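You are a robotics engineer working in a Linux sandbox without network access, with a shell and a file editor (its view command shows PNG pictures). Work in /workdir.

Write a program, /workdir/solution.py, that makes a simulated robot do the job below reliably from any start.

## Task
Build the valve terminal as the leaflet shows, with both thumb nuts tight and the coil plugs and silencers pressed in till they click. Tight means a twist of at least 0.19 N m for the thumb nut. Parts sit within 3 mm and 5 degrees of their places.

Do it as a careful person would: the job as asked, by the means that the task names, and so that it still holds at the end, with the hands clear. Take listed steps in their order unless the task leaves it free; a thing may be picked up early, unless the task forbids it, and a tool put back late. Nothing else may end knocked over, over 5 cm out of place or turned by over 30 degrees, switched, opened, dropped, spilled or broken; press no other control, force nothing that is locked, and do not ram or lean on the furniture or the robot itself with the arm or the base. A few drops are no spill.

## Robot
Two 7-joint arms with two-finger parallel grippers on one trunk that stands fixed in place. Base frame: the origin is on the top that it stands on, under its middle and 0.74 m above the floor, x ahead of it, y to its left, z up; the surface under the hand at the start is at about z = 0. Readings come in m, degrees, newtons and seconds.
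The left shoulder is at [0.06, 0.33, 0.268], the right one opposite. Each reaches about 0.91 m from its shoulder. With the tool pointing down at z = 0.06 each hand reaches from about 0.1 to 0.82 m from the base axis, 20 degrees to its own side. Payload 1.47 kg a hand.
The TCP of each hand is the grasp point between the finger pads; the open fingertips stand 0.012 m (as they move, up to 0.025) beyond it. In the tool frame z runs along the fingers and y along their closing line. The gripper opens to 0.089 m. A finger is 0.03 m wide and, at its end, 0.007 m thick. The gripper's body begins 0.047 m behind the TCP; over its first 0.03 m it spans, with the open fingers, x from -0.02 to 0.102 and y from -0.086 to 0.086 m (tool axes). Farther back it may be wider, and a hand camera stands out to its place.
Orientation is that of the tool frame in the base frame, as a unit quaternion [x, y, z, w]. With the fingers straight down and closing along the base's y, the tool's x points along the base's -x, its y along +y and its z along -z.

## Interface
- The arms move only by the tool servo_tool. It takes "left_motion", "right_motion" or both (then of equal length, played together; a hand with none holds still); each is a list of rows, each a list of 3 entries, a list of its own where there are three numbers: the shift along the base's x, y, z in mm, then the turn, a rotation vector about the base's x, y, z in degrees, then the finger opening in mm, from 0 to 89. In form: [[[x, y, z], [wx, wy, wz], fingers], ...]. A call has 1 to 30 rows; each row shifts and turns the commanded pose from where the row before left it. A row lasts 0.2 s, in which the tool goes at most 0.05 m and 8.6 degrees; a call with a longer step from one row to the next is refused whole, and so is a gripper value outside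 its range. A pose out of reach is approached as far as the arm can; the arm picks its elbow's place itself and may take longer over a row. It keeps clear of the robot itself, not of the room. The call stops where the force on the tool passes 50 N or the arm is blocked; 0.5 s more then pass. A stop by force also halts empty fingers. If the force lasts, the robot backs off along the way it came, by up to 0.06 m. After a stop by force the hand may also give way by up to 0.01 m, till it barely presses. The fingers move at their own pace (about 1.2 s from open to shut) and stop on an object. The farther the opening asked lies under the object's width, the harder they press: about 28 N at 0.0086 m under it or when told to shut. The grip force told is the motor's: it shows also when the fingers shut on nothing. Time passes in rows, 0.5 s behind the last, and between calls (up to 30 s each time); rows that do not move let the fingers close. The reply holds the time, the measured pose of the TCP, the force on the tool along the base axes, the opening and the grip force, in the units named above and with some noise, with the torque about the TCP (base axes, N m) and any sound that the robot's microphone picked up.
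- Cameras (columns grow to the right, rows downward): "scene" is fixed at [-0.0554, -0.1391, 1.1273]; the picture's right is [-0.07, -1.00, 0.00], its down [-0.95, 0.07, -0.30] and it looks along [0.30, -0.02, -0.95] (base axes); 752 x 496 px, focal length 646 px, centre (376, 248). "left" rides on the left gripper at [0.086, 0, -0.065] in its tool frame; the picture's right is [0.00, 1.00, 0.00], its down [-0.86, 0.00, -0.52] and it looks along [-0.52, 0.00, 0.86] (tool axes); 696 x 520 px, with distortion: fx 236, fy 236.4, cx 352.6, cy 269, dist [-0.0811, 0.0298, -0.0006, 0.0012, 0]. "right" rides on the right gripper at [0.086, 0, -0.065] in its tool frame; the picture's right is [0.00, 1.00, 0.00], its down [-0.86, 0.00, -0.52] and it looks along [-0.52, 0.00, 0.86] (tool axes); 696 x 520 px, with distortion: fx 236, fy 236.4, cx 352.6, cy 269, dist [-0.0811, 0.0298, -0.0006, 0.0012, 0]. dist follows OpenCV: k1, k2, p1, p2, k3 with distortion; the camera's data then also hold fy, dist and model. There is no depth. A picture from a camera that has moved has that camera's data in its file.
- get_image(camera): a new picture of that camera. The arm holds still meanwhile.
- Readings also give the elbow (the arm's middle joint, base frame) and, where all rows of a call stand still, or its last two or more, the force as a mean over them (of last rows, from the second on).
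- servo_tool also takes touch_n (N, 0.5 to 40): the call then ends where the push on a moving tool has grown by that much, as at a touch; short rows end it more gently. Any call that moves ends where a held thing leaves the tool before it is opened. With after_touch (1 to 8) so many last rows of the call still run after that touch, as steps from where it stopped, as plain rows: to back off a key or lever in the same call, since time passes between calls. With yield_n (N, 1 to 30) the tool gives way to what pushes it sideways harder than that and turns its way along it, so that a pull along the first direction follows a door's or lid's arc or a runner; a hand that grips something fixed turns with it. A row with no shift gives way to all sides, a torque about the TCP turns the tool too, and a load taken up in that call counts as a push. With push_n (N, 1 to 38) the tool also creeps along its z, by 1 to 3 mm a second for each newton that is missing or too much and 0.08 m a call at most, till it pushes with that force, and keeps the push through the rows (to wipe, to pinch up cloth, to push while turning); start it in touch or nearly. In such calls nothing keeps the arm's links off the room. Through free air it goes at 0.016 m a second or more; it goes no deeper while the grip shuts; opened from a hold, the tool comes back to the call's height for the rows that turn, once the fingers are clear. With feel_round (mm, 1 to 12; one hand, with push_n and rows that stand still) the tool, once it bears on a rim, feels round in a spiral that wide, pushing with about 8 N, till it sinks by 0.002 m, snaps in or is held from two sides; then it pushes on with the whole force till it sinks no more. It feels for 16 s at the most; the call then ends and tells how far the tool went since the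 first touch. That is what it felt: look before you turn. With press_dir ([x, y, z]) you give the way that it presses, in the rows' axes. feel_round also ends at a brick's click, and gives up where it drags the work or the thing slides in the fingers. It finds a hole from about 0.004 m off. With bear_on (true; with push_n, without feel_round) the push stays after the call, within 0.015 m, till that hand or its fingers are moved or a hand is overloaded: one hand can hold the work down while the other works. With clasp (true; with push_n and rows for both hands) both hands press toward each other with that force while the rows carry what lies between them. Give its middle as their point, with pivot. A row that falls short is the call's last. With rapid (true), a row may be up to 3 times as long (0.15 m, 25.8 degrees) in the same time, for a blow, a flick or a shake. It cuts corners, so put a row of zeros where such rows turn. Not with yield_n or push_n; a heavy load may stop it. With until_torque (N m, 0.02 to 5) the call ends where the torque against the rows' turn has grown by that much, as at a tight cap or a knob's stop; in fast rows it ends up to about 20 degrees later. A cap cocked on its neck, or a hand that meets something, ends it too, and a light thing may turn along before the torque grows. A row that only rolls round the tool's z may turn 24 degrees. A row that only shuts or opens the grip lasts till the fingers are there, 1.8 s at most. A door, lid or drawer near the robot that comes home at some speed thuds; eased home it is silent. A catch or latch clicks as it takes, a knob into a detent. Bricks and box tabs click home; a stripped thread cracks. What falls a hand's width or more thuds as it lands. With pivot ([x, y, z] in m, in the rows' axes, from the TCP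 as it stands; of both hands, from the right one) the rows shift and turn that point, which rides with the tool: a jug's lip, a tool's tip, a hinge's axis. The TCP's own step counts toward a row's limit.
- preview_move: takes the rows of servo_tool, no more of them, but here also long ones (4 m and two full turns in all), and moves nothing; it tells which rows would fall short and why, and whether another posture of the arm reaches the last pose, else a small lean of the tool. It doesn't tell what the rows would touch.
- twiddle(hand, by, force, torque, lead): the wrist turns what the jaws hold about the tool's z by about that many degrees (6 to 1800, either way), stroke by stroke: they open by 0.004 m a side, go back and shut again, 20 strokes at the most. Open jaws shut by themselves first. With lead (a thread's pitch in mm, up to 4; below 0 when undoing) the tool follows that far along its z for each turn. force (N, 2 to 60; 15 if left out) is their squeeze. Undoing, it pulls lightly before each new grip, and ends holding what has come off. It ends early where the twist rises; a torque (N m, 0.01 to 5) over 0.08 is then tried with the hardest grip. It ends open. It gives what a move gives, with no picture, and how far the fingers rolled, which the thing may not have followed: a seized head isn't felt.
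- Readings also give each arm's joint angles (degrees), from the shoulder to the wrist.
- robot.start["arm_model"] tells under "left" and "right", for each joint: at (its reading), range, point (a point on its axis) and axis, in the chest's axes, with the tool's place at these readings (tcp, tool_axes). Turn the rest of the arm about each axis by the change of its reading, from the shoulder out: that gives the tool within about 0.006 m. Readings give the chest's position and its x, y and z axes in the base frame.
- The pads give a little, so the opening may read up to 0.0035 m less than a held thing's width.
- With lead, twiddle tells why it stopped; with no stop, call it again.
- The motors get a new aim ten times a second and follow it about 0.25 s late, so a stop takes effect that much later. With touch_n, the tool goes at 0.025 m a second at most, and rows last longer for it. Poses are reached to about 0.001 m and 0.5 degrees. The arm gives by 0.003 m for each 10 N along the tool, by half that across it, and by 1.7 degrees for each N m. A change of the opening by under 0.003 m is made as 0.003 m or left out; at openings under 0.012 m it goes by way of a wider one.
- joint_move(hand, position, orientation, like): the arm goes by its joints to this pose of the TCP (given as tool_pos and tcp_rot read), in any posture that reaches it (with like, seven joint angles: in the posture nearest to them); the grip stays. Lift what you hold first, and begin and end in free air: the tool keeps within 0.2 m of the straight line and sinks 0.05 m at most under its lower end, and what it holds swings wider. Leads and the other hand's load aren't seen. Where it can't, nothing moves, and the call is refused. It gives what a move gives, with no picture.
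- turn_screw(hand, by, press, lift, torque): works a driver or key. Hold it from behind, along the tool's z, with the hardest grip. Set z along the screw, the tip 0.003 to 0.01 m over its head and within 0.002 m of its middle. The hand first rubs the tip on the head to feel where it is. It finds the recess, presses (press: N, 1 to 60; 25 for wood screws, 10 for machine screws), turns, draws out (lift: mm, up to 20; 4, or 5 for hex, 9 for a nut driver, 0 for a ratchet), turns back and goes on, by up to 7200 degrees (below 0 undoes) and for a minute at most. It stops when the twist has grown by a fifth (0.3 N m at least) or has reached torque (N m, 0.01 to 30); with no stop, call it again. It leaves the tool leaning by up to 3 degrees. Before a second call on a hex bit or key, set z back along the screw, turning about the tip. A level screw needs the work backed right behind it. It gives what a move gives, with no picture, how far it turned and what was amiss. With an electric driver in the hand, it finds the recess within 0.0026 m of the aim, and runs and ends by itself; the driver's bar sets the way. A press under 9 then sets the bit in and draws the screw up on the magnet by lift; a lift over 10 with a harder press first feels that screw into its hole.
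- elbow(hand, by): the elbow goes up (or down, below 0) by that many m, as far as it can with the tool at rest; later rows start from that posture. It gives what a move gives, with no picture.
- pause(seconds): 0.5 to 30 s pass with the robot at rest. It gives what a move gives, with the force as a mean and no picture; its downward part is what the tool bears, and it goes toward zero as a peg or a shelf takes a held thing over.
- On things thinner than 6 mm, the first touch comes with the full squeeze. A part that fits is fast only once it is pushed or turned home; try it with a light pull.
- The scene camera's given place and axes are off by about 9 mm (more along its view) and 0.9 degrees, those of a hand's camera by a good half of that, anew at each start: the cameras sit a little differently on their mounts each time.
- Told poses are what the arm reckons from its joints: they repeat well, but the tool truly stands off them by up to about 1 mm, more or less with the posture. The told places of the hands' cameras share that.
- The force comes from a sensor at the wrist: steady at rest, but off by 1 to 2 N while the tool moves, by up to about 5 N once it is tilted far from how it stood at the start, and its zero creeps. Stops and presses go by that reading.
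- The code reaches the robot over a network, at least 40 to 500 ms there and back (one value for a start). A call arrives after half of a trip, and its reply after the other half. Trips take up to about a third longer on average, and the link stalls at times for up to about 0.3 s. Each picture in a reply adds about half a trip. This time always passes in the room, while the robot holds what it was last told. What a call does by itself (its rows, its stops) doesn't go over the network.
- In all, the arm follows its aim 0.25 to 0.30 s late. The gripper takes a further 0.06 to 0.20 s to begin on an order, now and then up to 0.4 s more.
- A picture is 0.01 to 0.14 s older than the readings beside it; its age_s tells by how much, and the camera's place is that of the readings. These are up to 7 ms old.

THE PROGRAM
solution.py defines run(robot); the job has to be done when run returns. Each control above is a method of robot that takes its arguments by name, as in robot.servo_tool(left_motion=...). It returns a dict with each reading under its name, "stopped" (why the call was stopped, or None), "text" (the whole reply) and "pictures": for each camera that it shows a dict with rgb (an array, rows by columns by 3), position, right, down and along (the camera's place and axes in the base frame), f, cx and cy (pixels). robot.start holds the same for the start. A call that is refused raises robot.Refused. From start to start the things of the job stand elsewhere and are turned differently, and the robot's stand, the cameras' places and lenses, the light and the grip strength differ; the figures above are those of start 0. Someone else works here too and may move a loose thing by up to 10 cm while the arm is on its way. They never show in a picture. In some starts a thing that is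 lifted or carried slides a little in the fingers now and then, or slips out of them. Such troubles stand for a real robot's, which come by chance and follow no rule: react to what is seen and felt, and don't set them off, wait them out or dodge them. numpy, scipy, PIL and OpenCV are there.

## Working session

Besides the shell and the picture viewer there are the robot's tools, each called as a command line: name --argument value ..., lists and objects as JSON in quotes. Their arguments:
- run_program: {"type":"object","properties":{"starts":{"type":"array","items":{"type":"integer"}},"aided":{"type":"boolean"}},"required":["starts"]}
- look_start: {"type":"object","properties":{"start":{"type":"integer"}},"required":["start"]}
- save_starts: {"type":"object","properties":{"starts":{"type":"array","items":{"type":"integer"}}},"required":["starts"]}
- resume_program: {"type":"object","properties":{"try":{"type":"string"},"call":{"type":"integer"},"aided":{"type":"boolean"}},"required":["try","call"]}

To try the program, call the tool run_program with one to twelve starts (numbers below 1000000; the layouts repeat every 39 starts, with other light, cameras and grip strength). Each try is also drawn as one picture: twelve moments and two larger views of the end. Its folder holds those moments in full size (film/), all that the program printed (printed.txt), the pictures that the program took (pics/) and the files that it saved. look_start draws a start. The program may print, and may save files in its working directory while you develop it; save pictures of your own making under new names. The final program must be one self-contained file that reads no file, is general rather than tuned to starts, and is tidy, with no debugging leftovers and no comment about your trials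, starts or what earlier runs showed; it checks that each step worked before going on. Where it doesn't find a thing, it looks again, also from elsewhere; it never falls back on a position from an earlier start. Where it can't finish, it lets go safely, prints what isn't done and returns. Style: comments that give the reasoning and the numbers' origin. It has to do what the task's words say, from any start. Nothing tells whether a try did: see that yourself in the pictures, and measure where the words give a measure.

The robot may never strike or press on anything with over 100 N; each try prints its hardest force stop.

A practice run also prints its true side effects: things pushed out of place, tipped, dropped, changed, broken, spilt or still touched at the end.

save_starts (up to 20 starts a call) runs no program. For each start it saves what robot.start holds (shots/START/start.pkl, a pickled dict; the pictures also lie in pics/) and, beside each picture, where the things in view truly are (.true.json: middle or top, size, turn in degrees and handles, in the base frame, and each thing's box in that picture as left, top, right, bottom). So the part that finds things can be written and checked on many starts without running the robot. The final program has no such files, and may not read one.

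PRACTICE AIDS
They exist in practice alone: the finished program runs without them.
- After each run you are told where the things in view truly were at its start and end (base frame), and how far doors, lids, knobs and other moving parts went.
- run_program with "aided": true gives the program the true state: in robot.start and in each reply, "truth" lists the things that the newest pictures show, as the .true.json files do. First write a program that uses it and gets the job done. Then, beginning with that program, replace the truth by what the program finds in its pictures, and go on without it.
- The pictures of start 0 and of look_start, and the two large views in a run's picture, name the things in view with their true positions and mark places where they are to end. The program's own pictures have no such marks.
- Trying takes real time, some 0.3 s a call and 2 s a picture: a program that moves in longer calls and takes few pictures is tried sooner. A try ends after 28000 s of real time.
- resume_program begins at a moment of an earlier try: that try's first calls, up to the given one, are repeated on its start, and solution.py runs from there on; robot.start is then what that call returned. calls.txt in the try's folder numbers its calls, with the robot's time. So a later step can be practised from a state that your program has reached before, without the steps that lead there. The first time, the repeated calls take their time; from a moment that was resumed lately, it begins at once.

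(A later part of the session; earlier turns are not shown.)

```bash
cd /workdir && cat src/30_robot.py src/40_vision.py
```

```text
# ---------------------------------------------------------------- the robot's body

DOWN = np.diag([-1.0, 1.0, -1.0, 1.0])  # fingers down, the camera on the robot's side
WIDEST = 89.0
FINGER_HALF = 15.0


def tip_reach(opening):
    """How far the fingertips stand beyond the TCP: they swing on 55 mm links, 12 mm out when open, 25 at most."""
    return np.sqrt(55.0 ** 2 - (opening / 2 - 9.0) ** 2) - 29.8


def finger_solids(opening):
    """Both fingers with their knuckles in the tool frame, each with the sphere size that models it."""
    tip, inner = tip_reach(opening), opening / 2
    pieces = [(FINGER_HALF, 0, 7, -16, 0, 3.5), (FINGER_HALF + 1, 0, 13, -42, -16, 6.5),
              (18, 0, 20, -60, -40, 10), (12, 15, 50, -76, -52, 12)]
    return [(box((-wide, wide), (side * (inner + near), side * (inner + far)), (tip + back, tip + front)), radius)
            for side in (-1, 1) for wide, near, far, back, front, radius in pieces]


# The gripper's body and wrist, its camera with the stalk, and the box on its other side.
HAND_BODY = np.vstack([
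    spheres_in(box((-24, 24), (-58, 58), (-100, -47)), 22), spheres_in(box((-35, 35), (-52, 52), (-160, -90)), 35),
    spheres_in(rod(0, 0, 44, (-280, -130)), 44), spheres_in(box((68, 106), (-19, 19), (-88, -47)), 15),
    [[45, 0, -115, 14], [65, 0, -100, 14]], spheres_in(box((-62, -28), (-24, 24), (-124, -74)), 14)])


HAND_HULL = np.array([[0, 0, -10, 62], [0, 0, -95, 75], [86, 0, -68, 34]], float)  # all of it, roughly


@functools.lru_cache
def hand_spheres(opening):
    corners = [(x, side * (opening / 2 + y), tip_reach(opening), 0)
               for x in (-FINGER_HALF, FINGER_HALF) for side in (-1, 1) for y in (0, 7)]
    return np.vstack([spheres_in(solid, radius) for solid, radius in finger_solids(opening)] + [corners, HAND_BODY])


# The trunk: its round foot, the bracket on it, and the room that its mast takes up.
TRUNK = [rod(0, 0, 50, (0, 70)), box((-105, 62), (-32, 32), (55, 100)), box((-330, -20), (-45, 45), (90, 900))]


class Chain:
    """One arm's kinematics, from the model that the robot tells."""

    def __init__(self, model, chest):
        self.rest = np.array(model["at"])
        self.low, self.high = np.array(model["range"]).T
        self.points = apply(chest, 1000 * np.array(model["point"]))
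        self.axes = unit(np.array(model["axis"]) @ chest[:3, :3].T)
        self.tool = chest @ frame(*model["tool_axes"], 1000 * np.array(model["tcp"]))
        self.cross = np.cross(np.eye(3), self.axes[:, None])
        self.shoulder = self.points[0]
        x, y, z = self.shoulder
        self.column = [rod(x, y, 66, (0, 16)), rod(x, y, 54, (0, z)), rod(x, y, 72, (z - 55, z + 55)),
                       box((x - 115, x), (y - 25, y + 25), (0, 50))]

    def links(self, joints):
        """How each of the seven links has moved from its told rest, for a stack of postures."""
        angle = np.radians(joints - self.rest)[..., None, None]
        each = np.zeros(joints.shape + (4, 4))
        each[..., :3, :3] = np.eye(3) + np.sin(angle) * self.cross + (1 - np.cos(angle)) * (self.cross @ self.cross)
        each[..., :3, 3] = self.points - (each[..., :3, :3] @ self.points[..., None])[..., 0]
        each[..., 3, 3] = 1
        for k in range(1, 7):
            each[:, k] = each[:, k - 1] @ each[:, k]
        return each

    def joint_places(self, links):
        return (links[..., :3, :3] @ self.points[..., None])[..., 0] + links[..., :3, 3]

    def tool_poses(self, joints):
        return self.links(joints)[:, 6] @ self.tool

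    def solve(self, targets, joints, steps, easing=0):
        """Damped least squares from a stack of postures; also tells which of them got there.

        In the first few steps, as many as easing says, the elbow swings to take joints away from their ends.
        """
        lever = 250.0  # mm that count as much as a radian
        for step in range(steps + 1):
            links = self.links(joints)
            tool = links[:, 6] @ self.tool
            error = difference(tool, np.broadcast_to(targets, tool.shape))
            arrived = (length(error[:, :3]) < 0.3) & (length(error[:, 3:]) < 0.1)
            if step == steps or (arrived.all() and step >= easing):
                return joints, arrived
            error[:, 3:] = np.radians(error[:, 3:]) * lever
            axes = (links[..., :3, :3] @ self.axes[..., None])[..., 0]
            slope = np.concatenate([np.cross(axes, tool[:, None, :3, 3] - self.joint_places(links)), axes * lever], -1)
            normal = np.swapaxes(slope, 1, 2) @ slope + 60.0 * np.eye(6)
            wish = 0.7 * np.radians(np.clip(joints, self.low + 30, self.high - 30) - joints)[..., None] * (step < easing)
            change = np.degrees(wish + slope @ np.linalg.solve(normal, error[..., None] - np.swapaxes(slope, 1, 2) @ wish))[..., 0]
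            joints = joints + change * np.minimum(1, 35 / np.maximum(np.abs(change).max(1), 1e-9))[:, None]

    def postures(self, target):
        """Postures all round the elbow's circle that reach a pose, with the wrist bent either way."""
        way = target[:3, 3] - self.shoulder
        bearing = np.degrees(np.arctan2(way[1], way[0]))
        sense = np.sign(self.axes[0, 2])  # the two arms count their roll joints in opposite senses
        seeds = np.array([[sense * (bearing + swing), -20 - 0.5 * abs(swing), -sense * swing, 135, roll, bend, 0.0]
                          for swing in (-85, -65, -45, -25, -10, 0, 10, 25, 45, 65, 85)
                          for roll, bend in ((-sense * swing, 70), (90, 60), (-90, 60), (180 + sense * swing, -30))])
        tools = self.tool_poses(seeds)
        flange = (self.links(seeds)[:, 6, :3, :3] @ self.axes[6] * tools[:, :3, 2]).sum(1)
        seeds[:, 6] = flange * np.degrees(np.arctan2(tools[:, :3, 1] @ target[:3, 0], tools[:, :3, 0] @ target[:3, 0]))
        joints, arrived = self.solve(target, seeds, 22)
        joints = joints[arrived]
        twin = joints.copy()  # the shoulder reaches the same place bent the other way
        twin[:, [0, 2]] += 180
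        twin[:, 1] *= -1
        middle = (self.low + self.high) / 2
        joints = (np.vstack([joints, twin]) - middle + 180) % 360 - 180 + middle
        cramped = joints[np.abs(self.slack(joints)) < 25]
        if len(cramped):
            eased, arrived = self.solve(target, cramped, 12, easing=8)
            joints = np.vstack([joints, eased[arrived]])
        return joints[self.slack(joints) > 0]

    def slack(self, joints):
        """How far the joint nearest to the end of its range is from it."""
        return np.minimum(joints - self.low, self.high - joints).min(-1)

    def elbow_lean(self, joints):
        """By how many degrees the arm's plane leans from the upright."""
        places = self.joint_places(self.links(joints))
        normal = unit(np.cross(places[:, 3] - self.shoulder, places[:, 5] - self.shoulder))
        return np.degrees(np.arcsin(normal[:, 2]))

    def arm_spheres(self, joints):
        """Spheres round the links, from the upper arm (first five) by the forearm to the wrist (last three)."""
        places = self.joint_places(self.links(joints))
        layout = [(1, 2, 0.45, 62), (1, 2, 0.7, 62), (2, 3, 0.0, 65), (2, 3, 1.0, 85), (3, 4, 0.25, 75),
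                  (3, 4, 0.5, 65), (3, 4, 0.75, 65), (3, 4, 1.0, 72)]
        return np.stack([np.column_stack([places[:, a] + part * (places[:, b] - places[:, a]), np.full(len(places), r)])
                         for a, b, part, r in layout], 1)


# ---------------------------------------------------------------- pictures

class Camera:
    """A hand camera: its lens, and where it sits on the hand, as told and as measured."""

    def __init__(self, picture, tool):
        self.focal = np.array([picture["f"], picture.get("fy", picture["f"])])
        self.centre = np.array([picture["cx"], picture["cy"]]) - 0.5  # told from the first pixel's corner
        self.distortion = np.array(picture.get("dist", np.zeros(5)), float)
        self.told_mount = inverse(tool) @ self.told_pose(picture)
        self.mount = self.told_mount.copy()

    @staticmethod
    def told_pose(picture):
        return frame(picture["right"], picture["down"], picture["along"], 1000 * np.array(picture["position"]))

    def pixels(self, points):
        """Where points in the camera's frame show; those far outside the lens's field go far outside the picture."""
        k1, k2, p1, p2, k3 = self.distortion
        depth = np.maximum(points[..., 2], 1e-3)
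        x, y = np.clip(points[..., 0] / depth, -3, 3), np.clip(points[..., 1] / depth, -3, 3)
        r2 = x * x + y * y
        radial = 1 + r2 * (k1 + r2 * (k2 + r2 * k3))
        bent = [x * radial + 2 * p1 * x * y + p2 * (r2 + 2 * x * x), y * radial + p1 * (r2 + 2 * y * y) + 2 * p2 * x * y]
        return np.stack(bent, -1) * self.focal + self.centre

    def rays(self, pixels):
        flat = ((np.asarray(pixels, float) - self.centre) / self.focal).reshape(-1, 1, 2)
        straight = cv2.undistortPointsIter(flat, np.eye(3), self.distortion, None, None, (cv2.TERM_CRITERIA_COUNT, 20, 0))
        return unit(np.column_stack([straight[:, 0], np.ones(len(flat))]))


class View:
    """One picture, with the pose and the opening of the hand that took it."""

    def __init__(self, camera, picture, opening):
        self.camera, self.opening = camera, opening
        self.tool = camera.told_pose(picture) @ inverse(camera.told_mount)
        self.rgb = cv2.GaussianBlur(np.asarray(picture["rgb"], np.float32), (0, 0), 0.6)
        self.size = np.array(self.rgb.shape[1::-1])

    @property
    def pose(self):
        return self.tool @ self.camera.mount

    @property
    def eye(self):
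        return self.pose[:3, 3]

    def pixels(self, points):
        return self.camera.pixels(apply(inverse(self.pose), points))

    def shows(self, pixels, border=3):
        return ((pixels >= border) & (pixels < self.size - 1 - border)).all(-1)

    def on_level(self, pixels, height):
        """Where the rays through these pixels meet a level plane."""
        rays = self.camera.rays(pixels) @ self.pose[:3, :3].T
        return self.eye + rays * ((height - self.eye[2]) / np.minimum(rays[:, 2], -1e-3))[:, None]

    def sample(self, image, pixels):
        """The image's values at pixels (rows x columns x 2)."""
        return cv2.remap(image, pixels.astype(np.float32), None, cv2.INTER_LINEAR, borderMode=cv2.BORDER_REPLICATE)


# Where the picture's edges lie from a shape's outline: for each outline point its miss in pixels,
# how the outline moves when the point does (pixels per mm, base axes), and a weight of 0 to 1.
Match = namedtuple("Match", "points slopes misses weights solids")


def match_edges(view, shape, pose, cover, reach):
    """Looks across the outline, up to reach pixels either way, for the step in colour that belongs to it."""
    points, outward, solids, along = shape.outline(apply(inverse(pose), view.eye))
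    points, outward, along = apply(pose, points), outward @ pose[:3, :3].T, unit(along) @ pose[:3, :3].T
    pixels = view.pixels(points)
    keep = view.shows(pixels)
    keep[keep] = ~cover.hide(view.eye, points[keep] - 2 * unit(points[keep] - view.eye), 0.6)
    points, outward, along, solids, pixels = points[keep], outward[keep], along[keep], solids[keep], pixels[keep]
    if not len(points):
        return Match(points, points, np.zeros(0), np.zeros(0), solids)
    motion = np.stack([(view.pixels(points + 0.05 * axis) - pixels) / 0.05 for axis in (X, Y, Z)], -1)
    tangent = unit((motion @ along[..., None])[..., 0])
    normal = tangent[:, ::-1] * (1, -1)
    normal *= np.sign((normal * (motion @ outward[..., None])[..., 0]).sum(1))[:, None]

    offsets = np.arange(-np.ceil(reach) - 1, np.ceil(reach) + 1.25, 0.5)
    across = pixels[:, None] + offsets[:, None] * normal[:, None]
    profile = sum(view.sample(view.rgb, across + side * tangent[:, None]) for side in (-0.8, 0, 0.8)) / 3
    step = length(profile[:, 2:] - profile[:, :-2])
    before, strength, after = step[:, :-2], step[:, 1:-1], step[:, 2:]
    # Grain makes steps of 2 to 3 grey levels a pixel; beyond 10 an edge is as sure as it gets.
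    merit = (strength >= before) * (strength > after) * strength / (strength + 10)
    merit = merit * np.exp(-0.5 * (offsets[2:-2] / (0.7 * reach)) ** 2)
    rows, best = np.arange(len(points)), merit.argmax(1)
    a, b, c = before[rows, best], strength[rows, best], after[rows, best]
    misses = offsets[2:-2][best] + 0.25 * np.clip((a - c) / np.minimum(a - 2 * b + c, -1e-6), -1, 1)
    weights = (merit[rows, best] > 0) * np.clip((b - 3) / 9, 0, 1)
    return Match(points, (normal[:, None] @ motion)[:, 0], misses, weights, solids)


def normal_equations(match, pivot, reach):
    """Robust least-squares terms for a shift (mm) and a turn (degrees) of the matched points about a pivot."""
    slopes = np.hstack([match.slopes, np.radians(np.cross(match.points - pivot, match.slopes))])
    # Neighbouring points share their errors, so each counts as if it were good to a pixel only.
    weights = match.weights / (1 + (match.misses / (0.3 * reach)) ** 2) ** 2
    return slopes.T @ (slopes * weights[:, None]), slopes.T @ (weights * match.misses)


def stiffness(spread, axes=np.eye(4)):
    """The information that says: off by about spread (three shifts, three turns) along and about these axes."""
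    both = np.kron(np.eye(2), axes[:3, :3])
    return both @ np.diag(1 / np.square(spread, dtype=float)) @ both.T


def fit_pose(shape, pose, sights, prior, reaches=(4, 3, 2, 2, 1.5, 1.5), expected=None):
    """Moves a pose till the outline lies on the edges in all sights, each a view with what covers the thing there.

    The prior holds the thing's middle near the expected pose, or near the first guess.
    """
    to_middle = shift(*shape.middle)
    middle, anchor = pose @ to_middle, (pose if expected is None else expected) @ to_middle
    for reach in reaches:
        hessian, pull = prior.copy(), prior @ difference(middle, anchor)
        for view, cover in sights:
            match = match_edges(view, shape, middle @ inverse(to_middle), cover, reach)
            more_hessian, more_pull = normal_equations(match, middle[:3, 3], reach)
            hessian, pull = hessian + more_hessian, pull + more_pull
        middle = moved(middle, np.linalg.solve(hessian, pull))
    return middle @ inverse(to_middle)
```

```bash
cd /workdir && cat src/50_motion.py
```

```text
# ---------------------------------------------------------------- moving an arm

FLOOR = 70.0  # hands travel above the tallest loose part (59), since parts may have been moved unseen
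HOP = np.array([40, 30, 40, 35, 50, 45, 100])  # the longest joint move, joint by joint: a short one needs no detour
STRAIGHT_WRIST = 16.0  # bent less than this, a tool pose hardly tells one posture from another
MARGIN = 10.0  # kept from all that is known while travelling


class Space:
    """The room that one arm has while the other stands still."""

    def __init__(self, arm, other, others_joints, solids):
        self.chain = arm.chain
        body = [(np.eye(4), solid) for solid in TRUNK + other.chain.column + other.solids(others_joints)]
        column = [(np.eye(4), solid) for solid in arm.chain.column]
        self.room, self.column, self.body = Obstacles(solids + body), Obstacles(column), Obstacles(body + column)

    def for_hand(self, tools, spheres, floor=0.0):
        """The clearance of spheres that ride on the tool, for a stack of its poses."""
        placed = carry(tools, spheres)
        height = (placed[..., 2] - placed[..., 3]).min(-1) - floor
        return np.minimum(np.minimum(self.room.clearance(placed), self.column.clearance(placed)), height)

    def for_links(self, joints):
        """The clearance of the arm itself, also from its own hand, for a stack of postures."""
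        links, hand = self.chain.arm_spheres(joints), carry(self.chain.tool_poses(joints), HAND_HULL)
        own = length(links[:, :5, None, :3] - hand[:, None, :, :3]) - links[:, :5, None, 3] - hand[:, None, :, 3]
        return np.min([self.room.clearance(links), self.column.clearance(links[:, 5:]) + 35, own.min((1, 2)),
                       (links[..., 2] - links[..., 3]).min(-1) - FLOOR / 2], 0)

    def for_travel(self, joints, spheres):
        return np.minimum(self.for_hand(self.chain.tool_poses(joints), spheres, FLOOR - MARGIN), self.for_links(joints))

    def way_up(self, tool, hand, load):
        """The nearest pose in free air that a straight move from this one gets to: plumb if it can, else slanting."""
        slants = [Z + 0.8 * turn(angle * Z)[:3, 0] for angle in range(0, 360, 45)]
        for way in [Z] + sorted(slants, key=lambda slant: slant @ tool[:3, 2]):
            tools = np.array([shift(*(rise * way)) @ tool for rise in range(0, 130, 5)])
            both = np.vstack([hand, load])
            passable = np.minimum.accumulate(self.for_hand(tools, hand if way is Z else both)) > 0.4
            free = passable & (self.for_hand(tools, both, FLOOR - MARGIN) > MARGIN + 2)
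            if free.any():
                return tools[free.argmax()]
        return None

    def route(self, start, goal, spheres, barred):
        """Postures to pass by straight joint moves: the shortest way through a net whose edges are checked on demand."""
        ends = np.array([start, goal])
        lifted = [self.chain.solve(raised(self.chain.tool_poses(ends), height), ends, 12)[0] for height in (50, 110, 200)]
        upright = [[swing, shoulder, 0, elbow, 0, 180 - shoulder - elbow, roll] for swing in range(-150, 151, 25)
                   for shoulder, elbow in ((-35, 130), (-35, 105), (-15, 112), (-10, 85), (10, 95))
                   for roll in np.linspace(start[6], goal[6], 3)]
        vias = np.vstack(lifted + [upright, np.clip((start + goal) / 2 + SCATTER, self.chain.low + 8, self.chain.high - 8)])
        bend = np.max(np.outer(np.sign(ends[:, 5]), vias[:, 5]), 0)  # the wrist flips only if the ends differ in it
        vias = vias[(self.chain.slack(vias) > 3) & (bend > STRAIGHT_WRIST)]
        nodes = np.vstack([ends, vias[self.for_travel(vias, spheres) > MARGIN]])
        # The big joints sweep the most room; each stop on the way costs as much as 25 degrees of them.
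        cost = length((nodes[:, None] - nodes) * (1, 1, 0.8, 0.8, 0.5, 0.5, 0.25)) + 25
        margins = np.append(np.minimum(self.for_travel(ends, spheres) - 1.5, MARGIN), [MARGIN] * (len(nodes) - 2))
        proven = set()
        for _ in range(400):
            before = dijkstra(cost, indices=1, return_predecessors=True)[1]
            if before[0] < 0:
                break
            path = [0]
            while path[-1] != 1:
                path.append(before[path[-1]])
            for a, b in zip(path, path[1:]):
                if (a, b) not in proven:
                    if tuple(nodes[b].round()) in barred or not self._passes(nodes[a], nodes[b], spheres, margins[[a, b]].min()):
                        cost[a, b] = cost[b, a] = np.inf
                        break
                    proven.add((a, b))
            else:
                return nodes[path[1:]]
        raise Setback("no free way for the arm")

    def _passes(self, start, goal, spheres, margin):
        joints = np.linspace(start, goal, int(np.abs(goal - start).max() / 2.5) + 3)
        tips = self.chain.tool_poses(joints)[:, :3, 3]
        # joint_move would take a way of its own if the tool strayed by 200 or sank by 50.
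        if length(tips - np.linspace(tips[0], tips[-1], len(tips))).max() > 150 or tips[:, 2].min() < tips[[0, -1], 2].min() - 35:
            return False
        return all(self.for_travel(some, spheres).min() > margin for some in (joints[len(joints) // 8::5], joints))


SCATTER = np.random.default_rng(0).normal(0, 35, (120, 7))  # detours round the middle of a joint move


class Arm:
    """One arm with its gripper and camera: what it last reported, and its plain moves."""

    def __init__(self, rig, side):
        self.rig, self.side, self.readings = rig, side, {}
        start = rig.robot.start
        self.chain = Chain(start["arm_model"][side], frame(*start["chest axes"], 1000 * np.array(start["chest position"])))
        self.note(start)
        self.camera = Camera(start["pictures"][side], self.tool)
        self.aim, self.asked = self.tool, WIDEST  # rows go on from what was commanded, not from what was reached
        self.load = np.zeros((0, 4))
        self.parking = np.array([-80.0, -15, 0, 120, 0, 75, 0])  # swung out to its own side

    def note(self, reply):
        """Takes in a reply's readings; a picture's reply has none."""
        self.readings.update(reply)
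        joints, position, quaternion, self.force, self.torque, width = (
            np.array(self.readings[f"{self.side}_{name}"], float)
            for name in ("joint angles", "tool_pos", "tcp_rot", "ft_force", "wrist_torque", "grip_width"))
        self.joints, self.opening, self.tool = joints, 1000 * float(width), shift(*(1000 * position))
        self.tool[:3, :3] = Rotation.from_quat(quaternion).as_matrix()

    def solids(self, joints):
        """Rods round the arm and its hand in a posture, with the 40 mm that the robot keeps between its arms."""
        hand = carry(self.chain.tool_poses(joints[None])[0], HAND_HULL)
        spheres = np.vstack([self.chain.arm_spheres(joints[None])[0], hand]) + (0, 0, 0, 40)
        x, y, z = self.chain.shoulder
        return [rod(x, y, 122, (z - 75, z + 75))] + [rod(x, y, r, (z - 0.8 * r, z + 0.8 * r)) for x, y, z, r in spheres]

    def view_of(self, reply):
        return View(self.camera, reply["pictures"][self.side], self.opening)

    def look(self):
        return self.view_of(self.rig.call("get_image", camera=self.side))

    def servo(self, goal=None, pace=25.0, rest=0, **options):
        """Moves the tool in a straight line by rows of pace mm, then rests for some rows; tells why it stopped early."""
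        goal = self.aim if goal is None else goal
        step = difference(self.aim, goal)
        count = int(np.ceil(max(length(step[:3]) / pace, length(step[3:]) / 6, not rest)))
        rows = [[(step[:3] / count).tolist(), (step[3:] / count).tolist(), self.asked] for _ in range(count)]
        rows += [[[0, 0, 0], [0, 0, 0], self.asked]] * rest
        for first in range(0, len(rows), 30):
            stopped = self.rig.call("servo_tool", **{self.side + "_motion": rows[first:first + 30]}, **options)["stopped"]
            if stopped:
                break
        miss = difference(self.tool, goal)
        fell_short = length(miss[:3]) > 12 or length(miss[3:]) > 4
        self.aim = self.tool if stopped or fell_short or "push_n" in options or "yield_n" in options else goal
        return stopped or ("out of reach" if fell_short and "push_n" not in options else None)

    def grip(self, opening):
        self.asked = float(np.clip(opening, 0, WIDEST))
        self.servo()

    def travel(self, joints, space):
        """Goes to a posture by joint moves; a move that the robot refuses is planned round."""
        spheres = np.vstack([hand_spheres(self.opening), self.load])
        barred = set()
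        for _ in range(8):
            try:
                start = self.joints
                for via in space.route(start, joints, spheres, barred):
                    hops = np.linspace(start, via, int(np.ceil((np.abs(via - start) / HOP).max())) + 1)[1:-1]
                    for hop in [*hops[np.abs(hops[:, 5]) > STRAIGHT_WRIST], via]:
                        if not self._jump(hop):
                            raise Setback("the arm was stopped on its way")
                    start = via
                return
            except self.rig.robot.Refused:
                barred.add(tuple(via.round()))
        raise Setback("the robot refuses the way")

    def _jump(self, joints):
        goal = self.chain.tool_poses(joints[None])[0]
        reply = self.rig.call("joint_move", hand=self.side, position=(goal[:3, 3] / 1000).tolist(), like=joints.tolist(),
                              orientation=Rotation.from_matrix(goal[:3, :3]).as_quat().tolist())
        self.aim = self.tool if reply["stopped"] else goal
        return not reply["stopped"]

    def reach(self, targets, space, slack=8.0):
        """For each way to bend the wrist, the best posture (with its cost) from which the tool passes through the targets."""
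        joints = self.chain.postures(targets[0])
        first, cost = joints, np.zeros(len(joints))
        for target in targets:
            if len(joints):
                joints, arrived = self.chain.solve(target, joints, 8)
                room, spare = space.for_links(joints), self.chain.slack(joints)
                # The servo moves the elbow a little on its own, so postures with room to spare are better.
                cramp = np.maximum(0, 30 - spare) + np.maximum(0, 35 - room) + np.maximum(0, 30 - np.abs(joints[:, 5]))
                cost = cost + cramp / len(targets)
                good = arrived & (spare > slack) & (room > MARGIN) & (np.abs(joints[:, 5]) > STRAIGHT_WRIST)
                first, joints, cost = first[good], joints[good], cost[good]
        if not len(joints):
            return {}
        # The servo favours an upright elbow; a wrist bent backwards or rolled far takes a wide swing to get to.
        cost = cost + 0.25 * np.abs(self.chain.elbow_lean(first)) + 0.01 * length(first - self.joints)
        cost = cost + 15 * (first[:, 5] < 0) + 0.1 * np.maximum(0, np.abs(first[:, [2, 4]]) - 60).sum(1)
        return {np.sign(first[k, 5]): (first[k], cost[k]) for k in np.argsort(-cost)}


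class Rig:
    """The robot with both arms."""

    def __init__(self, robot):
        self.robot = robot
        self.arms = [Arm(self, "left"), Arm(self, "right")]
        self.heard = ""

    def call(self, control, **arguments):
        reply = getattr(self.robot, control)(**arguments)
        for arm in self.arms:
            arm.note(reply)
        self.said = reply["text"]
        return reply

    def other(self, arm):
        return self.arms[arm is self.arms[0]]
```

```bash
cd /workdir && cat src/55_grasps.py src/60_plans.py
```

```text
# ---------------------------------------------------------------- how the parts can be held and how they lie

Grasp = namedtuple("Grasp", "tool width cost")  # the tool's pose in the part's frame
TIP_GAP = 1.8  # left between a fingertip and what the part rests on


def pinch(tip, way, closing, width, costs=(0, 0)):
    """The two grasps whose fingertips point this way and end at tip: the camera may be on either side."""
    way = unit(np.asarray(way, float))
    return [Grasp(frame(np.cross(y, way), y, way, tip - way * tip_reach(width)), width, cost)
            for y, cost in zip((closing, -closing), costs)]


def slanted(corner, slant, width, cost):
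    """A grasp for a part that lies on its -y side and is to stand up, the fingers slant degrees from upright at first.

    The fingertips' lowest corner then is at this (y, z) of the part. The camera has to be on the upper side.
    """
    sine, cosine = np.sin(np.radians(slant)), np.cos(np.radians(slant))
    tip = np.r_[0, corner] + FINGER_HALF * np.array([0, sine, -cosine])
    return [grasp for grasp in pinch(tip, (0, -cosine, -sine), X, width, (cost, cost)) if grasp.tool[1, 0] > 0]


def all_round(solid, closing_axes):
    """Grasps of a solid from twelve sides; the slanting ones can turn it from one face on to the next."""
    grasps = []
    for k, angle in itertools.product(closing_axes, np.radians(np.arange(0, 360, 30))):
        i, j = np.eye(3)[[(k + 1) % 3, (k + 2) % 3]]
        way, across = np.cos(angle) * i + np.sin(angle) * j, np.cos(angle) * j - np.sin(angle) * i
        # The fingertips' corners stay short of the faces that they point at.
        deepest = np.minimum(solid.half - TIP_GAP - FINGER_HALF * np.abs(across), 8)
        tip = solid.centre + np.sign(way) * (np.abs(way) > 0.1) * deepest
        grasps += pinch(tip, way, np.eye(3)[k], 2 * solid.half[k], [10 + 8 * abs(np.sin(2 * angle)) + solid.half[k] / 4] * 2)
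    return grasps


class Kind:
    """A sort of part: its shape, the turns that leave it alike, the ways it can lie, and its grasps."""

    def __init__(self, shape, turns, rests, fitting, turning):
        self.shape, self.name, self.fitting, self.grasps = shape, shape.name, fitting, fitting + turning
        self.twins = np.array([shift(*shape.middle) @ turn(vector) @ shift(*-shape.middle) for vector in turns])
        self.spheres = np.vstack([spheres_in(solid, 7) for solid in shape.solids if solid.half.min() > 1])
        # Each rest has the part's middle over the origin; the first is how it is laid out.
        tipped = [turn(vector) @ shift(*-shape.middle) for vector in rests]
        self.rests = [raised(pose, -apply(pose, shape.edge_points)[:, 2].min()) for pose in tipped]

    def can_hold(self, grasp, rest):
        """Whether the hand keeps off the table with this grasp on a part that lies so."""
        placed = carry(rest @ self.twins @ grasp.tool, hand_spheres(grasp.width))
        return (placed[..., 2] - placed[..., 3]).min(-1).max() > 0.4

    def turns_needed(self):
        """For each rest, how often a part has to be put down on another side before it can be fitted."""
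        holds = np.array([[self.can_hold(grasp, rest) for grasp in self.grasps] for rest in self.rests])
        needed = np.where(holds[:, :len(self.fitting)].any(1), 0, 9)
        for _ in self.rests:
            needed = np.minimum(needed, np.where(holds @ holds.T, needed + 1, 9).min(1))
        return needed


def valve_kind(shape):
    # Between fitted neighbours the gap is 14 wide: the fingers' thin ends go between the bodies, ahead of the coils.
    fitting = pinch((0, -11, 16), -Z, X, 22, (12, 0))
    return Kind(shape, [0 * Z], [0 * Z, 90 * Y, -90 * Y, -90 * X, 90 * X, 143 * X], fitting, all_round(shape.solids[0], (0, 1)))


QUARTERS = [90 * k * Z for k in range(4)]
ROUND = [15 * k * Z for k in range(24)]
WHITE, BLUE = valve_kind(WHITE_VALVE), valve_kind(BLUE_VALVE)
BLANK = Kind(BLOCK, [0 * Z, 180 * Z], [0 * Z, 90 * Y], pinch((0, -11, 16), -Z, X, 22, (12, 0)), all_round(BLOCK.solids[0], (0, 1)))
# Behind the fitted bar only station 4 has no coil, so that is where a finger has room.
CLAMP = Kind(BAR, [0 * Z, 180 * Z], [0 * Z], pinch((STATIONS[3], 0, TIP_GAP), -Z, Y, 14, (6, 0)),
             [grasp for x in (-60, -20, 0, 20, 60) for grasp in pinch((x, 0, TIP_GAP), -Z, Y, 14, [10 + abs(x) / 4] * 2)])
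THUMB = Kind(NUT, ROUND, [0 * Z, 90 * X], pinch((0, 0, 3), -Z, Y, 24.6)[:1], all_round(NUT.solids[0], (0,)))
COIL_PLUG = Kind(PLUG, QUARTERS, [90 * X, 0 * Z, 180 * X],
                 slanted((TIP_GAP - 9, 17), 55, 18, 0) + slanted((TIP_GAP - 9, 21), 45, 18, 3)
                 + pinch((0, 0, 6), -Z, X, 18)[:1], all_round(PLUG.solids[0], (0,)))
MUFFLER = Kind(SILENCER, ROUND, [93 * X, 180 * X],
               slanted((TIP_GAP - 7.7, 33), 55, 15, 0) + slanted((TIP_GAP - 7.7, 37), 45, 15, 3),
               all_round(SILENCER.solids[2], (0,)))
# ---------------------------------------------------------------- planning a part's way

# How an arm gets at a part: the part's pose as the grasp takes it, the opening of the fingers,
# the tool's pose in free air from which it comes down, and the arm's posture up there.
Access = namedtuple("Access", "pose opening hover joints cost")
Move = namedtuple("Move", "arm grasp pick place fits")


class Thing:
    def __init__(self, kind, pose):
        self.kind, self.pose, self.fitted = kind, pose, False
        self.barred = []  # arms and tool poses that turned out not to work

    @property
    def middle(self):
        return apply(self.pose, self.kind.shape.middle)


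class Bench:
    """What is known to stand on the table, and the ways to move a part among it."""

    def __init__(self, rig):
        self.rig, self.things = rig, []
        self.manifold = None
        self.fixtures = []  # posed solids besides the manifold: leaflet, wall, holder

    def solids(self, without=None):
        shapes = [(thing.pose, thing.kind.shape) for thing in self.things if thing is not without]
        shapes += [(self.manifold, MANIFOLD)] if self.manifold is not None else []
        return self.fixtures + [(pose, solid) for pose, shape in shapes for solid in shape.solids]

    def space(self, arm, without=None, parked=False):
        other = self.rig.other(arm)
        return Space(arm, other, other.parking if parked else other.joints, self.solids(without))

    @staticmethod
    def access(arm, space, thing, grasp, pose, gaps, tries=3):
        """The cheapest way for an arm to get a grasp on to a part in this pose, for each way to bend the wrist.

        The gaps are what the fingers may stand open on each side of the part, the wider ones preferred.
        """
        poses = pose @ thing.kind.twins
        tools, options = poses @ grasp.tool, []
        usable = space.for_hand(tools, hand_spheres(grasp.width)) > 0.4
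        for side, tool in thing.barred:
            usable &= (side != arm.side) | (length(difference(np.broadcast_to(tool, tools.shape), tools)) > 20)
        rows = np.flatnonzero(usable)
        for gap in gaps:
            if len(rows):
                spheres = hand_spheres(grasp.width + 2 * gap)
                way = np.array([raised(tools[rows], height) for height in (0, 6, 14, LIFT)])
                room = space.for_hand(way, spheres, -np.inf).min(0)
                cost = 2 * (gaps[0] - gap) + 2 * np.maximum(0, 7 - room)
                cost += np.maximum(0, 22 - space.body.clearance(carry(way, spheres)).min(0))
                options += [(c, row, grasp.width + 2 * gap) for c, row, r in zip(cost, rows, room) if r > 0.4]
                rows = rows[room < 4]
        # Worth trying first are the poses that lean the hand towards its shoulder and keep its roll joint free.
        outward = unit((tools[:, :3, 3] - arm.chain.shoulder) * (1, 1, 0))
        awkward = -10 * (outward * tools[:, :3, 2]).sum(1) + 20 * np.maximum(0, -(outward * tools[:, :3, 0]).sum(1) - 0.75)
        load, best = carry(inverse(grasp.tool), thing.kind.spheres), {}
        for cost, row, opening in sorted(options, key=lambda option: option[0] + awkward[option[1]])[:tries]:
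            above = raised(tools[row], LIFT)
            hover = space.way_up(above, hand_spheres(opening), load)
            postures = {} if hover is None else arm.reach([hover, above, tools[row]], space)
            for bend, (joints, cramp) in postures.items():
                if bend not in best or cost + cramp < best[bend].cost:
                    best[bend] = Access(poses[row], opening, hover, joints, cost + cramp)
        return best

    def plan(self, thing, goal, staging=True):
        """The next move for a part: straight to its goal if one grasp does that, else to a place from where one does."""
        kind = thing.kind
        spaces = {arm: self.space(arm, thing, parked=True) for arm in self.rig.arms}

        @functools.cache
        def fitting(arm, index):
            return self.access(arm, spaces[arm], thing, kind.fitting[index], goal, RELEASE_GAPS)

        def direct(pose):
            moves = []
            for arm, (index, grasp) in itertools.product(spaces, enumerate(kind.fitting)):
                for bend, pick in self.access(arm, spaces[arm], thing, grasp, pose, PICK_GAPS).items():
                    if bend in fitting(arm, index):  # the robot does not flip its wrist with a load
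                        moves.append(Move(arm, grasp, pick, fitting(arm, index)[bend], True))
            return min(moves, key=move_cost, default=None)

        best = direct(thing.pose)
        if not staging or (best and move_cost(best) < AWKWARD):
            return best
        picks = sorted(((arm, grasp, pick) for arm in spaces for grasp in kind.grasps
                        for pick in self.access(arm, spaces[arm], thing, grasp, thing.pose, PICK_GAPS, tries=2).values()),
                       key=lambda pick: pick[1].cost + pick[2].cost)
        options = [(kind.turns_needed[r], order, rest) for order, (_, grasp, _) in enumerate(picks)
                   for r, rest in enumerate(kind.rests) if kind.can_hold(grasp, rest)]
        spots, fallback = self.free_spots(thing), None
        for turns, order, rest in sorted(options, key=lambda option: option[:2])[:6]:
            arm, grasp, pick = picks[order]
            for spot, yaw in itertools.product(spots, (0, 180, 45, 225, 90, 270, 135, 315)):
                pose = shift(*spot) @ turn((heading(self.manifold) + yaw) * Z) @ rest
                place = self.access(arm, spaces[arm], thing, grasp, pose, PICK_GAPS, tries=2).get(np.sign(pick.joints[5]))
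                if place and place.cost < AWKWARD / 2:
                    move, onward = Move(arm, grasp, pick, place, False), turns or direct(pose)
                    if turns or (onward and move_cost(onward) < AWKWARD):
                        return best if best and move_cost(best) < move_cost(move) + AWKWARD / 2 else move
                    fallback = fallback or (onward and move)
        return best or fallback

    def free_spots(self, thing, count=5):
        """Open places on the table to put a part down, at an easy reach and not far from where it is."""
        grid = apply(self.manifold, np.array(list(itertools.product(range(-440, 441, 20), range(-260, 121, 20), [0]))))
        radius = length(thing.kind.shape.bounds.half[:2])
        body = [(np.eye(4), solid) for arm in self.rig.arms for solid in TRUNK + arm.chain.column]
        probes = np.column_stack([grid + 10 * Z, np.full(len(grid), radius)])[:, None]
        room = Obstacles(self.solids(thing) + body).clearance(probes, 90)
        reaches = np.array([length((grid - arm.chain.shoulder)[:, :2]) for arm in self.rig.arms])
        cost = 0.1 * length(grid - thing.middle) - room + 0.4 * np.maximum(0, np.abs(reaches - 480) - 110).sum(0)
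        cost[(room < 15) | (length(grid - thing.middle) < 30)] = np.inf
        spots = []
        while len(spots) < count and np.isfinite(cost.min()):
            spots.append(grid[cost.argmin()])
            cost[length(grid - spots[-1]) < 90] = np.inf
        return spots


def move_cost(move):
    return move.grasp.cost + move.pick.cost + move.place.cost + 0.02 * length(move.pick.joints - move.place.joints)


AWKWARD = 56.0  # a move that costs more is cramped enough to prefer putting the part down on the way
LIFT = 25.0  # the last stretch down to a part, and the first one up, is always plumb
PICK_GAPS, RELEASE_GAPS = (10, 6, 3.5), (3, 2)
```

```bash
cd /workdir && cat dev/devlib.py dev/core.py dev/fm.py dev/show.py dev/mech2.py dev/mech3.py
```

```text
import pickle, os, time
np.set_printoptions(suppress=True, precision=2, linewidth=200)
LOG = open('log.txt', 'w')
def log(*a): print(*a, file=LOG, flush=True)
SKIP = ('left_', 'right_', 'chest', 't:', 'left joints', 'right joints')
_call = Rig.call
def _logged(self, control, **a):
    try: r = _call(self, control, **a)
    except self.robot.Refused as e:
        log('   REFUSED', control, e, np.round(a.get('like', 0))); raise
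    self.n = getattr(self, 'n', 0) + 1; self.last = r
    ex = [l for l in r['text'].split('\n') if l and not l.startswith(SKIP)]
    keys = {k: v for k, v in r.items() if not k.startswith(SKIP) and k not in ('text', 'pictures', 'truth', 't', 'stopped')}
    side = a.get('hand') or a.get('camera') or ('left' if 'left_motion' in a else 'right')
    arm = self.arms[side == 'right']
    opts = {k: v for k, v in a.items() if not k.endswith('_motion') and k not in ('position', 'orientation', 'like', 'hand', 'camera')}
    extra = ''
    if control == 'joint_move': extra = 'dq %.1f' % np.abs(arm.joints - a['like']).max()
    if control == 'get_image':
        ex = []
        if self.n < 7: log(list(r))
    log('  #%d %.0fs %s %s' % (self.n, self.arms[0].readings['t'], control[:5], side[0]), opts or '', arm.tool[:3, 3].round(1), 'F', arm.force, 'T', arm.torque, 'w %.1f' % arm.opening, 'q', arm.joints.round().astype(int), r.get('stopped') or '', ex or '', keys or '', extra)
    return r
Rig.call = _logged
def pic(rig, side, name):
    r = rig.call('get_image', camera=side)
    pickle.dump(dict(P=r['pictures'][side], truth=r.get('truth'), state={k: v for k, v in rig.arms[0].readings.items() if k not in ('pictures', 'truth', 'text', 'arm_model')}), open(name + '.pkl', 'wb'))
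    return r
def resumed(robot, s):
    if robot.start['t'] > 0:
        d = pickle.load(open(f'/workdir/shots/{s}/start.pkl', 'rb'))
        now = dict(robot.start); robot.start = d
        rig = Rig(robot)
        for a in rig.arms: a.note(now); a.aim = a.tool; a.asked = min(89, a.opening + 0.2)
        return rig
    return Rig(robot)
def grasp_pose(tip, way, closing, width):
    way = unit(np.array(way, float)); y = np.array(closing, float)
    return frame(np.cross(y, way), y, way, np.array(tip, float) - way * tip_reach(width))
def lying(c, yaw, mid):
    return shift(*c) @ turn([0, 0, yaw]) @ turn([0, 90, 0]) @ shift(z=-mid)
def truth_things(truth, whites):
    out = []; fixtures = []
    for t in truth:
        c = 1000 * np.array(t['centre']); n = t['name']; yaw = t['yaw']
        if n == 'solenoid valve':
            k = WHITE if any(length(c[:2] - w) < 15 for w in whites) else BLUE
        else: k = {'blanking block': BLANK, 'clamp bar': CLAMP, 'thumb nut': THUMB, 'coil plug': COIL_PLUG, 'silencer': MUFFLER}.get(n)
        if k is None:
            P = shift(c[0], c[1], 0) @ turn(yaw * Z)
            if n == 'leaflet': fixtures += [(P @ turn(a * Z) @ shift(0, -97, 0) @ turn(-20 * X), box((-210, 210), (0, 60), (0, 282))) for a in (0, 180)]
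            if n == 'silencer holder': fixtures += [(P, HOLDER.solids[0])]
            continue
        out.append(Thing(k, shift(c[0], c[1], 0) @ turn((yaw + (90 if k in (COIL_PLUG, MUFFLER) else 0)) * Z) @ k.rests[0]))
    return out, fixtures
def places(M):
    P = [(k, shift(STATIONS[s], 0, DECK)) for k, s in ((WHITE, 0), (BLUE, 1), (WHITE, 2), (BLUE, 4), (BLANK, 3))]
    P += [(CLAMP, shift(0, STUDS[0][1], DECK + 30))] + [(THUMB, shift(x, y, DECK + 40)) for x, y in STUDS]
    P += [(COIL_PLUG, shift(STATIONS[s], COIL_Y, DECK + COIL_TOP + 0.2)) for s in (0, 1, 2, 4)] + [(MUFFLER, shift(x, y, PORT_TOP - 12)) for x, y in PORTS]
    return [(k, M @ p) for k, p in P]
import sys,glob,pickle,json,time,os
sys.path.insert(0,'/workdir/dev'); sys.path.insert(0,'/workdir')
for _f in sorted(glob.glob('/workdir/src/*.py')): exec(compile(open(_f).read(),_f,'exec'))
from mont import mont
np.set_printoptions(suppress=True,precision=2,linewidth=200)
def load(f): return pickle.load(open(f,'rb'))
def tool_of(st,h):
    T=shift(*(1000*np.array(st[h+'_tool_pos']))); T[:3,:3]=Rotation.from_quat(st[h+'_tcp_rot']).as_matrix(); return T
def start_view(s,h):
    d=load(f'/workdir/shots/{s}/start.pkl'); T=tool_of(d,h); c=Camera(d['pictures'][h],T)
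    return View(c,d['pictures'][h],1000*d[h+'_grip_width'])
def file_view(f,cam,h):
    d=load(f); return View(cam,d['P'],1000*d['state'][h+'_grip_width'])
NOTHING=Obstacles([])
def overlay(view,items,scale=1,around=None,size=None,cover=NOTHING,gamma=0.8):
    im=(255*(np.clip(view.rgb[:,:,::-1],0,255)/255)**gamma).astype(np.uint8); o=np.zeros(2)
    if around is not None:
        c=view.pixels(np.array([around]))[0]; o=np.round(c-np.array(size)/2)
        im=cv2.warpAffine(im,np.array([[1,0,-o[0]],[0,1,-o[1]]],float),tuple(size))
    im=cv2.resize(im,None,fx=scale,fy=scale,interpolation=cv2.INTER_CUBIC)
    for shape,pose in items:
        p=apply(pose,shape.outline(apply(inverse(pose),view.eye))[0])
        if len(p)==0: continue
        p=p[~cover.hide(view.eye,p-2*unit(p-view.eye),0.6)]
        if len(p)==0: continue
        for u in (view.pixels(p)-o+0.5)*scale-0.5:
            if np.abs(u).max()<1e4: cv2.circle(im,tuple(np.round(u).astype(int)),0 if scale<2 else 1,(0,255,0),-1)
    return cv2.rotate(im,cv2.ROTATE_180)
def label(im,t): cv2.putText(im,t,(4,14),0,0.45,(0,255,255),1); return im
def truth_pose(t):
    n=t['name']; c=1000*np.array(t['centre'])
    return c,t['yaw'],t['tilt']
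from core import *
def hand_cover(view,grown):
    solids=[s for s,_ in finger_solids(view.opening)]+[box((-26,26),(-90,90),(-100,-40))]
    return [(view.tool,s._replace(half=s.half+grown)) for s in solids]
def spot_manifold(view):
    cell,half=2.5,560
    steps=np.arange(-half,half+1,cell); centre=np.array([330.,0,0])
    grid=np.stack([*np.meshgrid(steps,steps),np.full((len(steps),)*2,DECK)],-1)+centre
    light=np.log(view.rgb.mean(2)+5)
    top=view.sample(light,view.pixels(grid.reshape(-1,3)).reshape(grid.shape[:2]+(2,)))
    def pattern(scale):
        xs,ys=np.meshgrid(np.arange(-40,41)*cell/scale,np.arange(-9,10)*cell/scale)
        inside=np.minimum(10.3-np.abs(xs[...,None]-STATIONS).min(-1),26.3-np.abs(ys))
        p=np.clip(-inside/cell,-0.5,0.5).astype(np.float32); p-=p.mean(); return p/(p*p).sum()
    best=(-1,)
    for yaw in range(-180,0,3):
        spin=cv2.getRotationMatrix2D((half/cell,half/cell),yaw,1)
        turned=cv2.warpAffine(top,spin,top.shape,borderMode=cv2.BORDER_REPLICATE)
        for scale in (1,):
            _,score,_,at=cv2.minMaxLoc(cv2.matchTemplate(turned,pattern(scale),cv2.TM_CCORR))
            if score>best[0]: best=(score,yaw,scale,at)
    for yaw in best[1]+np.arange(-2,3):
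        turned=cv2.warpAffine(top,cv2.getRotationMatrix2D((half/cell,half/cell),float(yaw),1),top.shape,borderMode=cv2.BORDER_REPLICATE)
        for scale in np.arange(0.91,1.1,0.02):
            _,score,_,at=cv2.minMaxLoc(cv2.matchTemplate(turned,pattern(scale),cv2.TM_CCORR))
            if score>best[0]: best=(score,yaw,scale,at)
    score,yaw,scale,at=best
    pose=shift(*centre)@turn(yaw*Z)@shift((at[0]+40)*cell-half,(at[1]+9)*cell-half,0)
    deck=apply(pose,DECK*Z)
    pose=shift(*((view.eye-deck)*(1-1/scale)))@pose
    return score,pose
if __name__=='__main__':
    ims=[]; out={}
    for s in range(20):
        for h in ('left','right'):
            v=start_view(s,h); t0=time.time(); score,p=spot_manifold(v); t1=time.time()
            cover=Obstacles(hand_cover(v,15))
            p2=fit_pose(MANIFOLD,p,[(v,cover)],stiffness((20,20,20,0.7,0.7,5)),(4,4,3,3,3,2.5,2,2,1.5,1.5))
            m=match_edges(v,MANIFOLD,p2,cover,1.5)
            print(s,h,round(score,2),p[:3,3],p2[:3,3],round(heading(p2),1),p2[:2,2]*57,len(m.misses),round((m.weights*(np.abs(m.misses)<0.6)).mean(),2),round(t1-t0,2),round(time.time()-t1,2))
            out[s,h]=p2
            ims.append(label(overlay(v,[(MANIFOLD,p2)],1,p2[:3,3],(380,180)),f'{s}{h[0]} {score:.2f}'))
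    cv2.imwrite('v/out.png',mont(ims,5)); pickle.dump(out,open('dev/man.pkl','wb'))
import sys; sys.path.insert(0,'dev'); sys.path.insert(0,'.')
from und import *; from mont import mont
# show.py out cols scale crop(l,t,r,b or -) files...
out,cols,sc,crop=sys.argv[1],int(sys.argv[2]),float(sys.argv[3]),sys.argv[4]
ims=[]
for f in sys.argv[5:]:
    im=bgr(load(f)['P']) if f.endswith('pkl') else cv2.imread(f)
    if crop!='-':
        l,t,r,b=map(int,crop.split(',')); im=im[t:b,l:r]
    im=cv2.resize(im,None,fx=sc,fy=sc,interpolation=cv2.INTER_CUBIC if sc>1 else cv2.INTER_AREA)
    if im.shape[1]!=752*sc and 'scene' not in f and 'film' not in f and not f.startswith('v/'): im=cv2.rotate(im,cv2.ROTATE_180)
    cv2.putText(im,f.split('/')[-1][:-4],(5,18),0,0.6,(0,255,255),1)
    ims.append(im)
cv2.imwrite('v/'+out+'.png',mont(ims,cols))
M = shift(300.0, 70.5, 0) @ turn([0, 0, -89.85])
def park(b, arm):
    if np.abs(arm.joints - arm.parking).max() > 12: arm.travel(arm.parking, b.space(arm))
def pickup(b, t, m, name):
    rig = b.rig; a = m.arm
    park(b, rig.other(a)); a.grip(m.pick.opening); a.travel(m.pick.joints, b.space(a)); r = pic(rig, a.side, name + '_hover')
    T = m.pick.pose @ m.grasp.tool
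    a.servo(raised(T, LIFT)); a.servo(T, pace=5, touch_n=8, rest=1); pic(rig, a.side, name + '_low'); a.grip(0); pic(rig, a.side, name + '_shut')
    a.servo(raised(T, LIFT), pace=15); a.servo(m.pick.hover, pace=15); a.servo(rest=2); pic(rig, a.side, name + '_held')
    a.load = carry(inverse(m.grasp.tool), t.kind.spheres)
    return a.opening > m.grasp.width - 4
def truth_near(r, c, d=25): return [(u['name'], u['centre'], u['yaw'], u['tilt'], u['foot_top_z']) for u in r['truth'] if length(1000 * np.array(u['centre']) - c) < d]
def release(b, t, m, name):
    a = m.arm; a.grip(m.place.opening); a.load = np.zeros((0, 4)); a.servo(raised(a.aim, LIFT)); a.servo(raised(m.place.hover, 5)); r = pic(b.rig, a.side, name + '_after')
    t.pose = m.place.pose
    log('TRUTH', t.middle, truth_near(r, t.middle))
def setup(robot):
    rig = resumed(robot, 1); b = Bench(rig); b.manifold = M
    truth = {}
    for f in ('scene', 'left', 'right'):
        for u in __import__('json').load(open(f'/workdir/shots/1/pics/000_{f}.true.json'))['things']: truth[tuple(u['centre'])] = u
    for u in truth.values():
        if u['centre'][0] == 0.377: u['yaw'] = -15
    b.things, b.fixtures = truth_things(list(truth.values()), [(395, 200), (256, 416)])
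    return rig, b
def bring(b, k, g, name, which=0):
    rig = b.rig; t = [t for t in b.things if t.kind is k and not t.fitted][which]
    for i in range(5):
        m = b.plan(t, g); a = m.arm; nm = f'{name}_{i}'; log('PART', k.name, a.side, m.fits)
        ok = pickup(b, t, m, nm)
        if ok:
            try: a.travel(m.place.joints, b.space(a, t))
            except Setback: ok = False
        if not ok:
            a.load = np.zeros((0, 4)); a.grip(89); a.servo(raised(a.aim, 40)); r = pic(rig, a.side, nm + '_lost'); r2 = rig.call('get_image', camera='scene')
            now = truth_things([u for u in r['truth'] + r2['truth'] if u['name'][-5:] == k.name[-5:]], [])[0]
            now = [u for u in now if all(length((u.middle - o.middle)[:2]) > 8 for o in b.things if o is not t)]
            log('LOST', [u.middle for u in now], truth_near(r2, t.middle, 150)); t.pose = now[0].pose; continue
        T = m.place.pose @ m.grasp.tool; pic(rig, a.side, nm + '_over')
        if m.fits: return t, m, T, nm
        a.servo(raised(T, 8), rest=1); a.servo(raised(T, -3), pace=2, touch_n=3); release(b, t, m, nm)
def run(robot):
    rig, b = setup(robot)
    for n, (k, g) in enumerate(places(M)[:6]):
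        t, m, T, name = bring(b, k, g, f'p{n}'); a = m.arm
        a.servo(raised(T, 26 if k is CLAMP else 12), rest=1); pic(rig, a.side, name + '_near')
        a.servo(raised(T, -4), pace=2, touch_n=6); a.servo(rest=2)
        log('OFF final', (a.tool - T)[:3, 3], a.force, a.torque)
        if a.tool[2, 3] - T[2, 3] > 1.5:
            pic(rig, a.side, name + '_stuck')
            a.servo(rest=3, push_n=10, feel_round=4); log('felt', (a.tool - T)[:3, 3])
        pic(rig, a.side, name + '_seated'); release(b, t, m, name); t.fitted = True
def fitted(b, upto):
    for k, g in places(M)[:upto]:
        t = [t for t in b.things if t.kind is k and not t.fitted][0]; t.pose = g; t.fitted = True
def run(robot):
    rig, b = setup(robot); fitted(b, 6)
    for n, which in ((8, 2), (9, 0), (12, 1)):
        k, g = places(M)[n]
        t, m, T, name = bring(b, k, g, f'p{n}', which); a = m.arm; c = apply(g, k.shape.middle)
        a.servo(raised(T, 18), rest=1); r = pic(rig, a.side, name + '_near'); log(truth_near(r, c + 18 * Z), (a.tool - T)[:3, 3])
        a.servo(raised(T, -4), pace=2, touch_n=3); a.servo(rest=2)
        log('OFF final', (a.tool - T)[:3, 3], a.force, a.torque); r = pic(rig, a.side, name + '_on'); log(truth_near(r, c))
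        a.servo(rest=3, push_n=8, feel_round=3, press_dir=[0, 0, -1]); log('felt', (a.tool - T)[:3, 3]); r = pic(rig, a.side, name + '_felt'); log(truth_near(r, c))
        for f in (12, 18, 24, 32):
            a.servo(rest=8, push_n=f, press_dir=[0, 0, -1]); log('pushed', f, (a.tool - T)[:3, 3], a.force, a.torque); r = pic(rig, a.side, name + f'_push{f}'); log(truth_near(r, c))
        release(b, t, m, name); t.fitted = True
```

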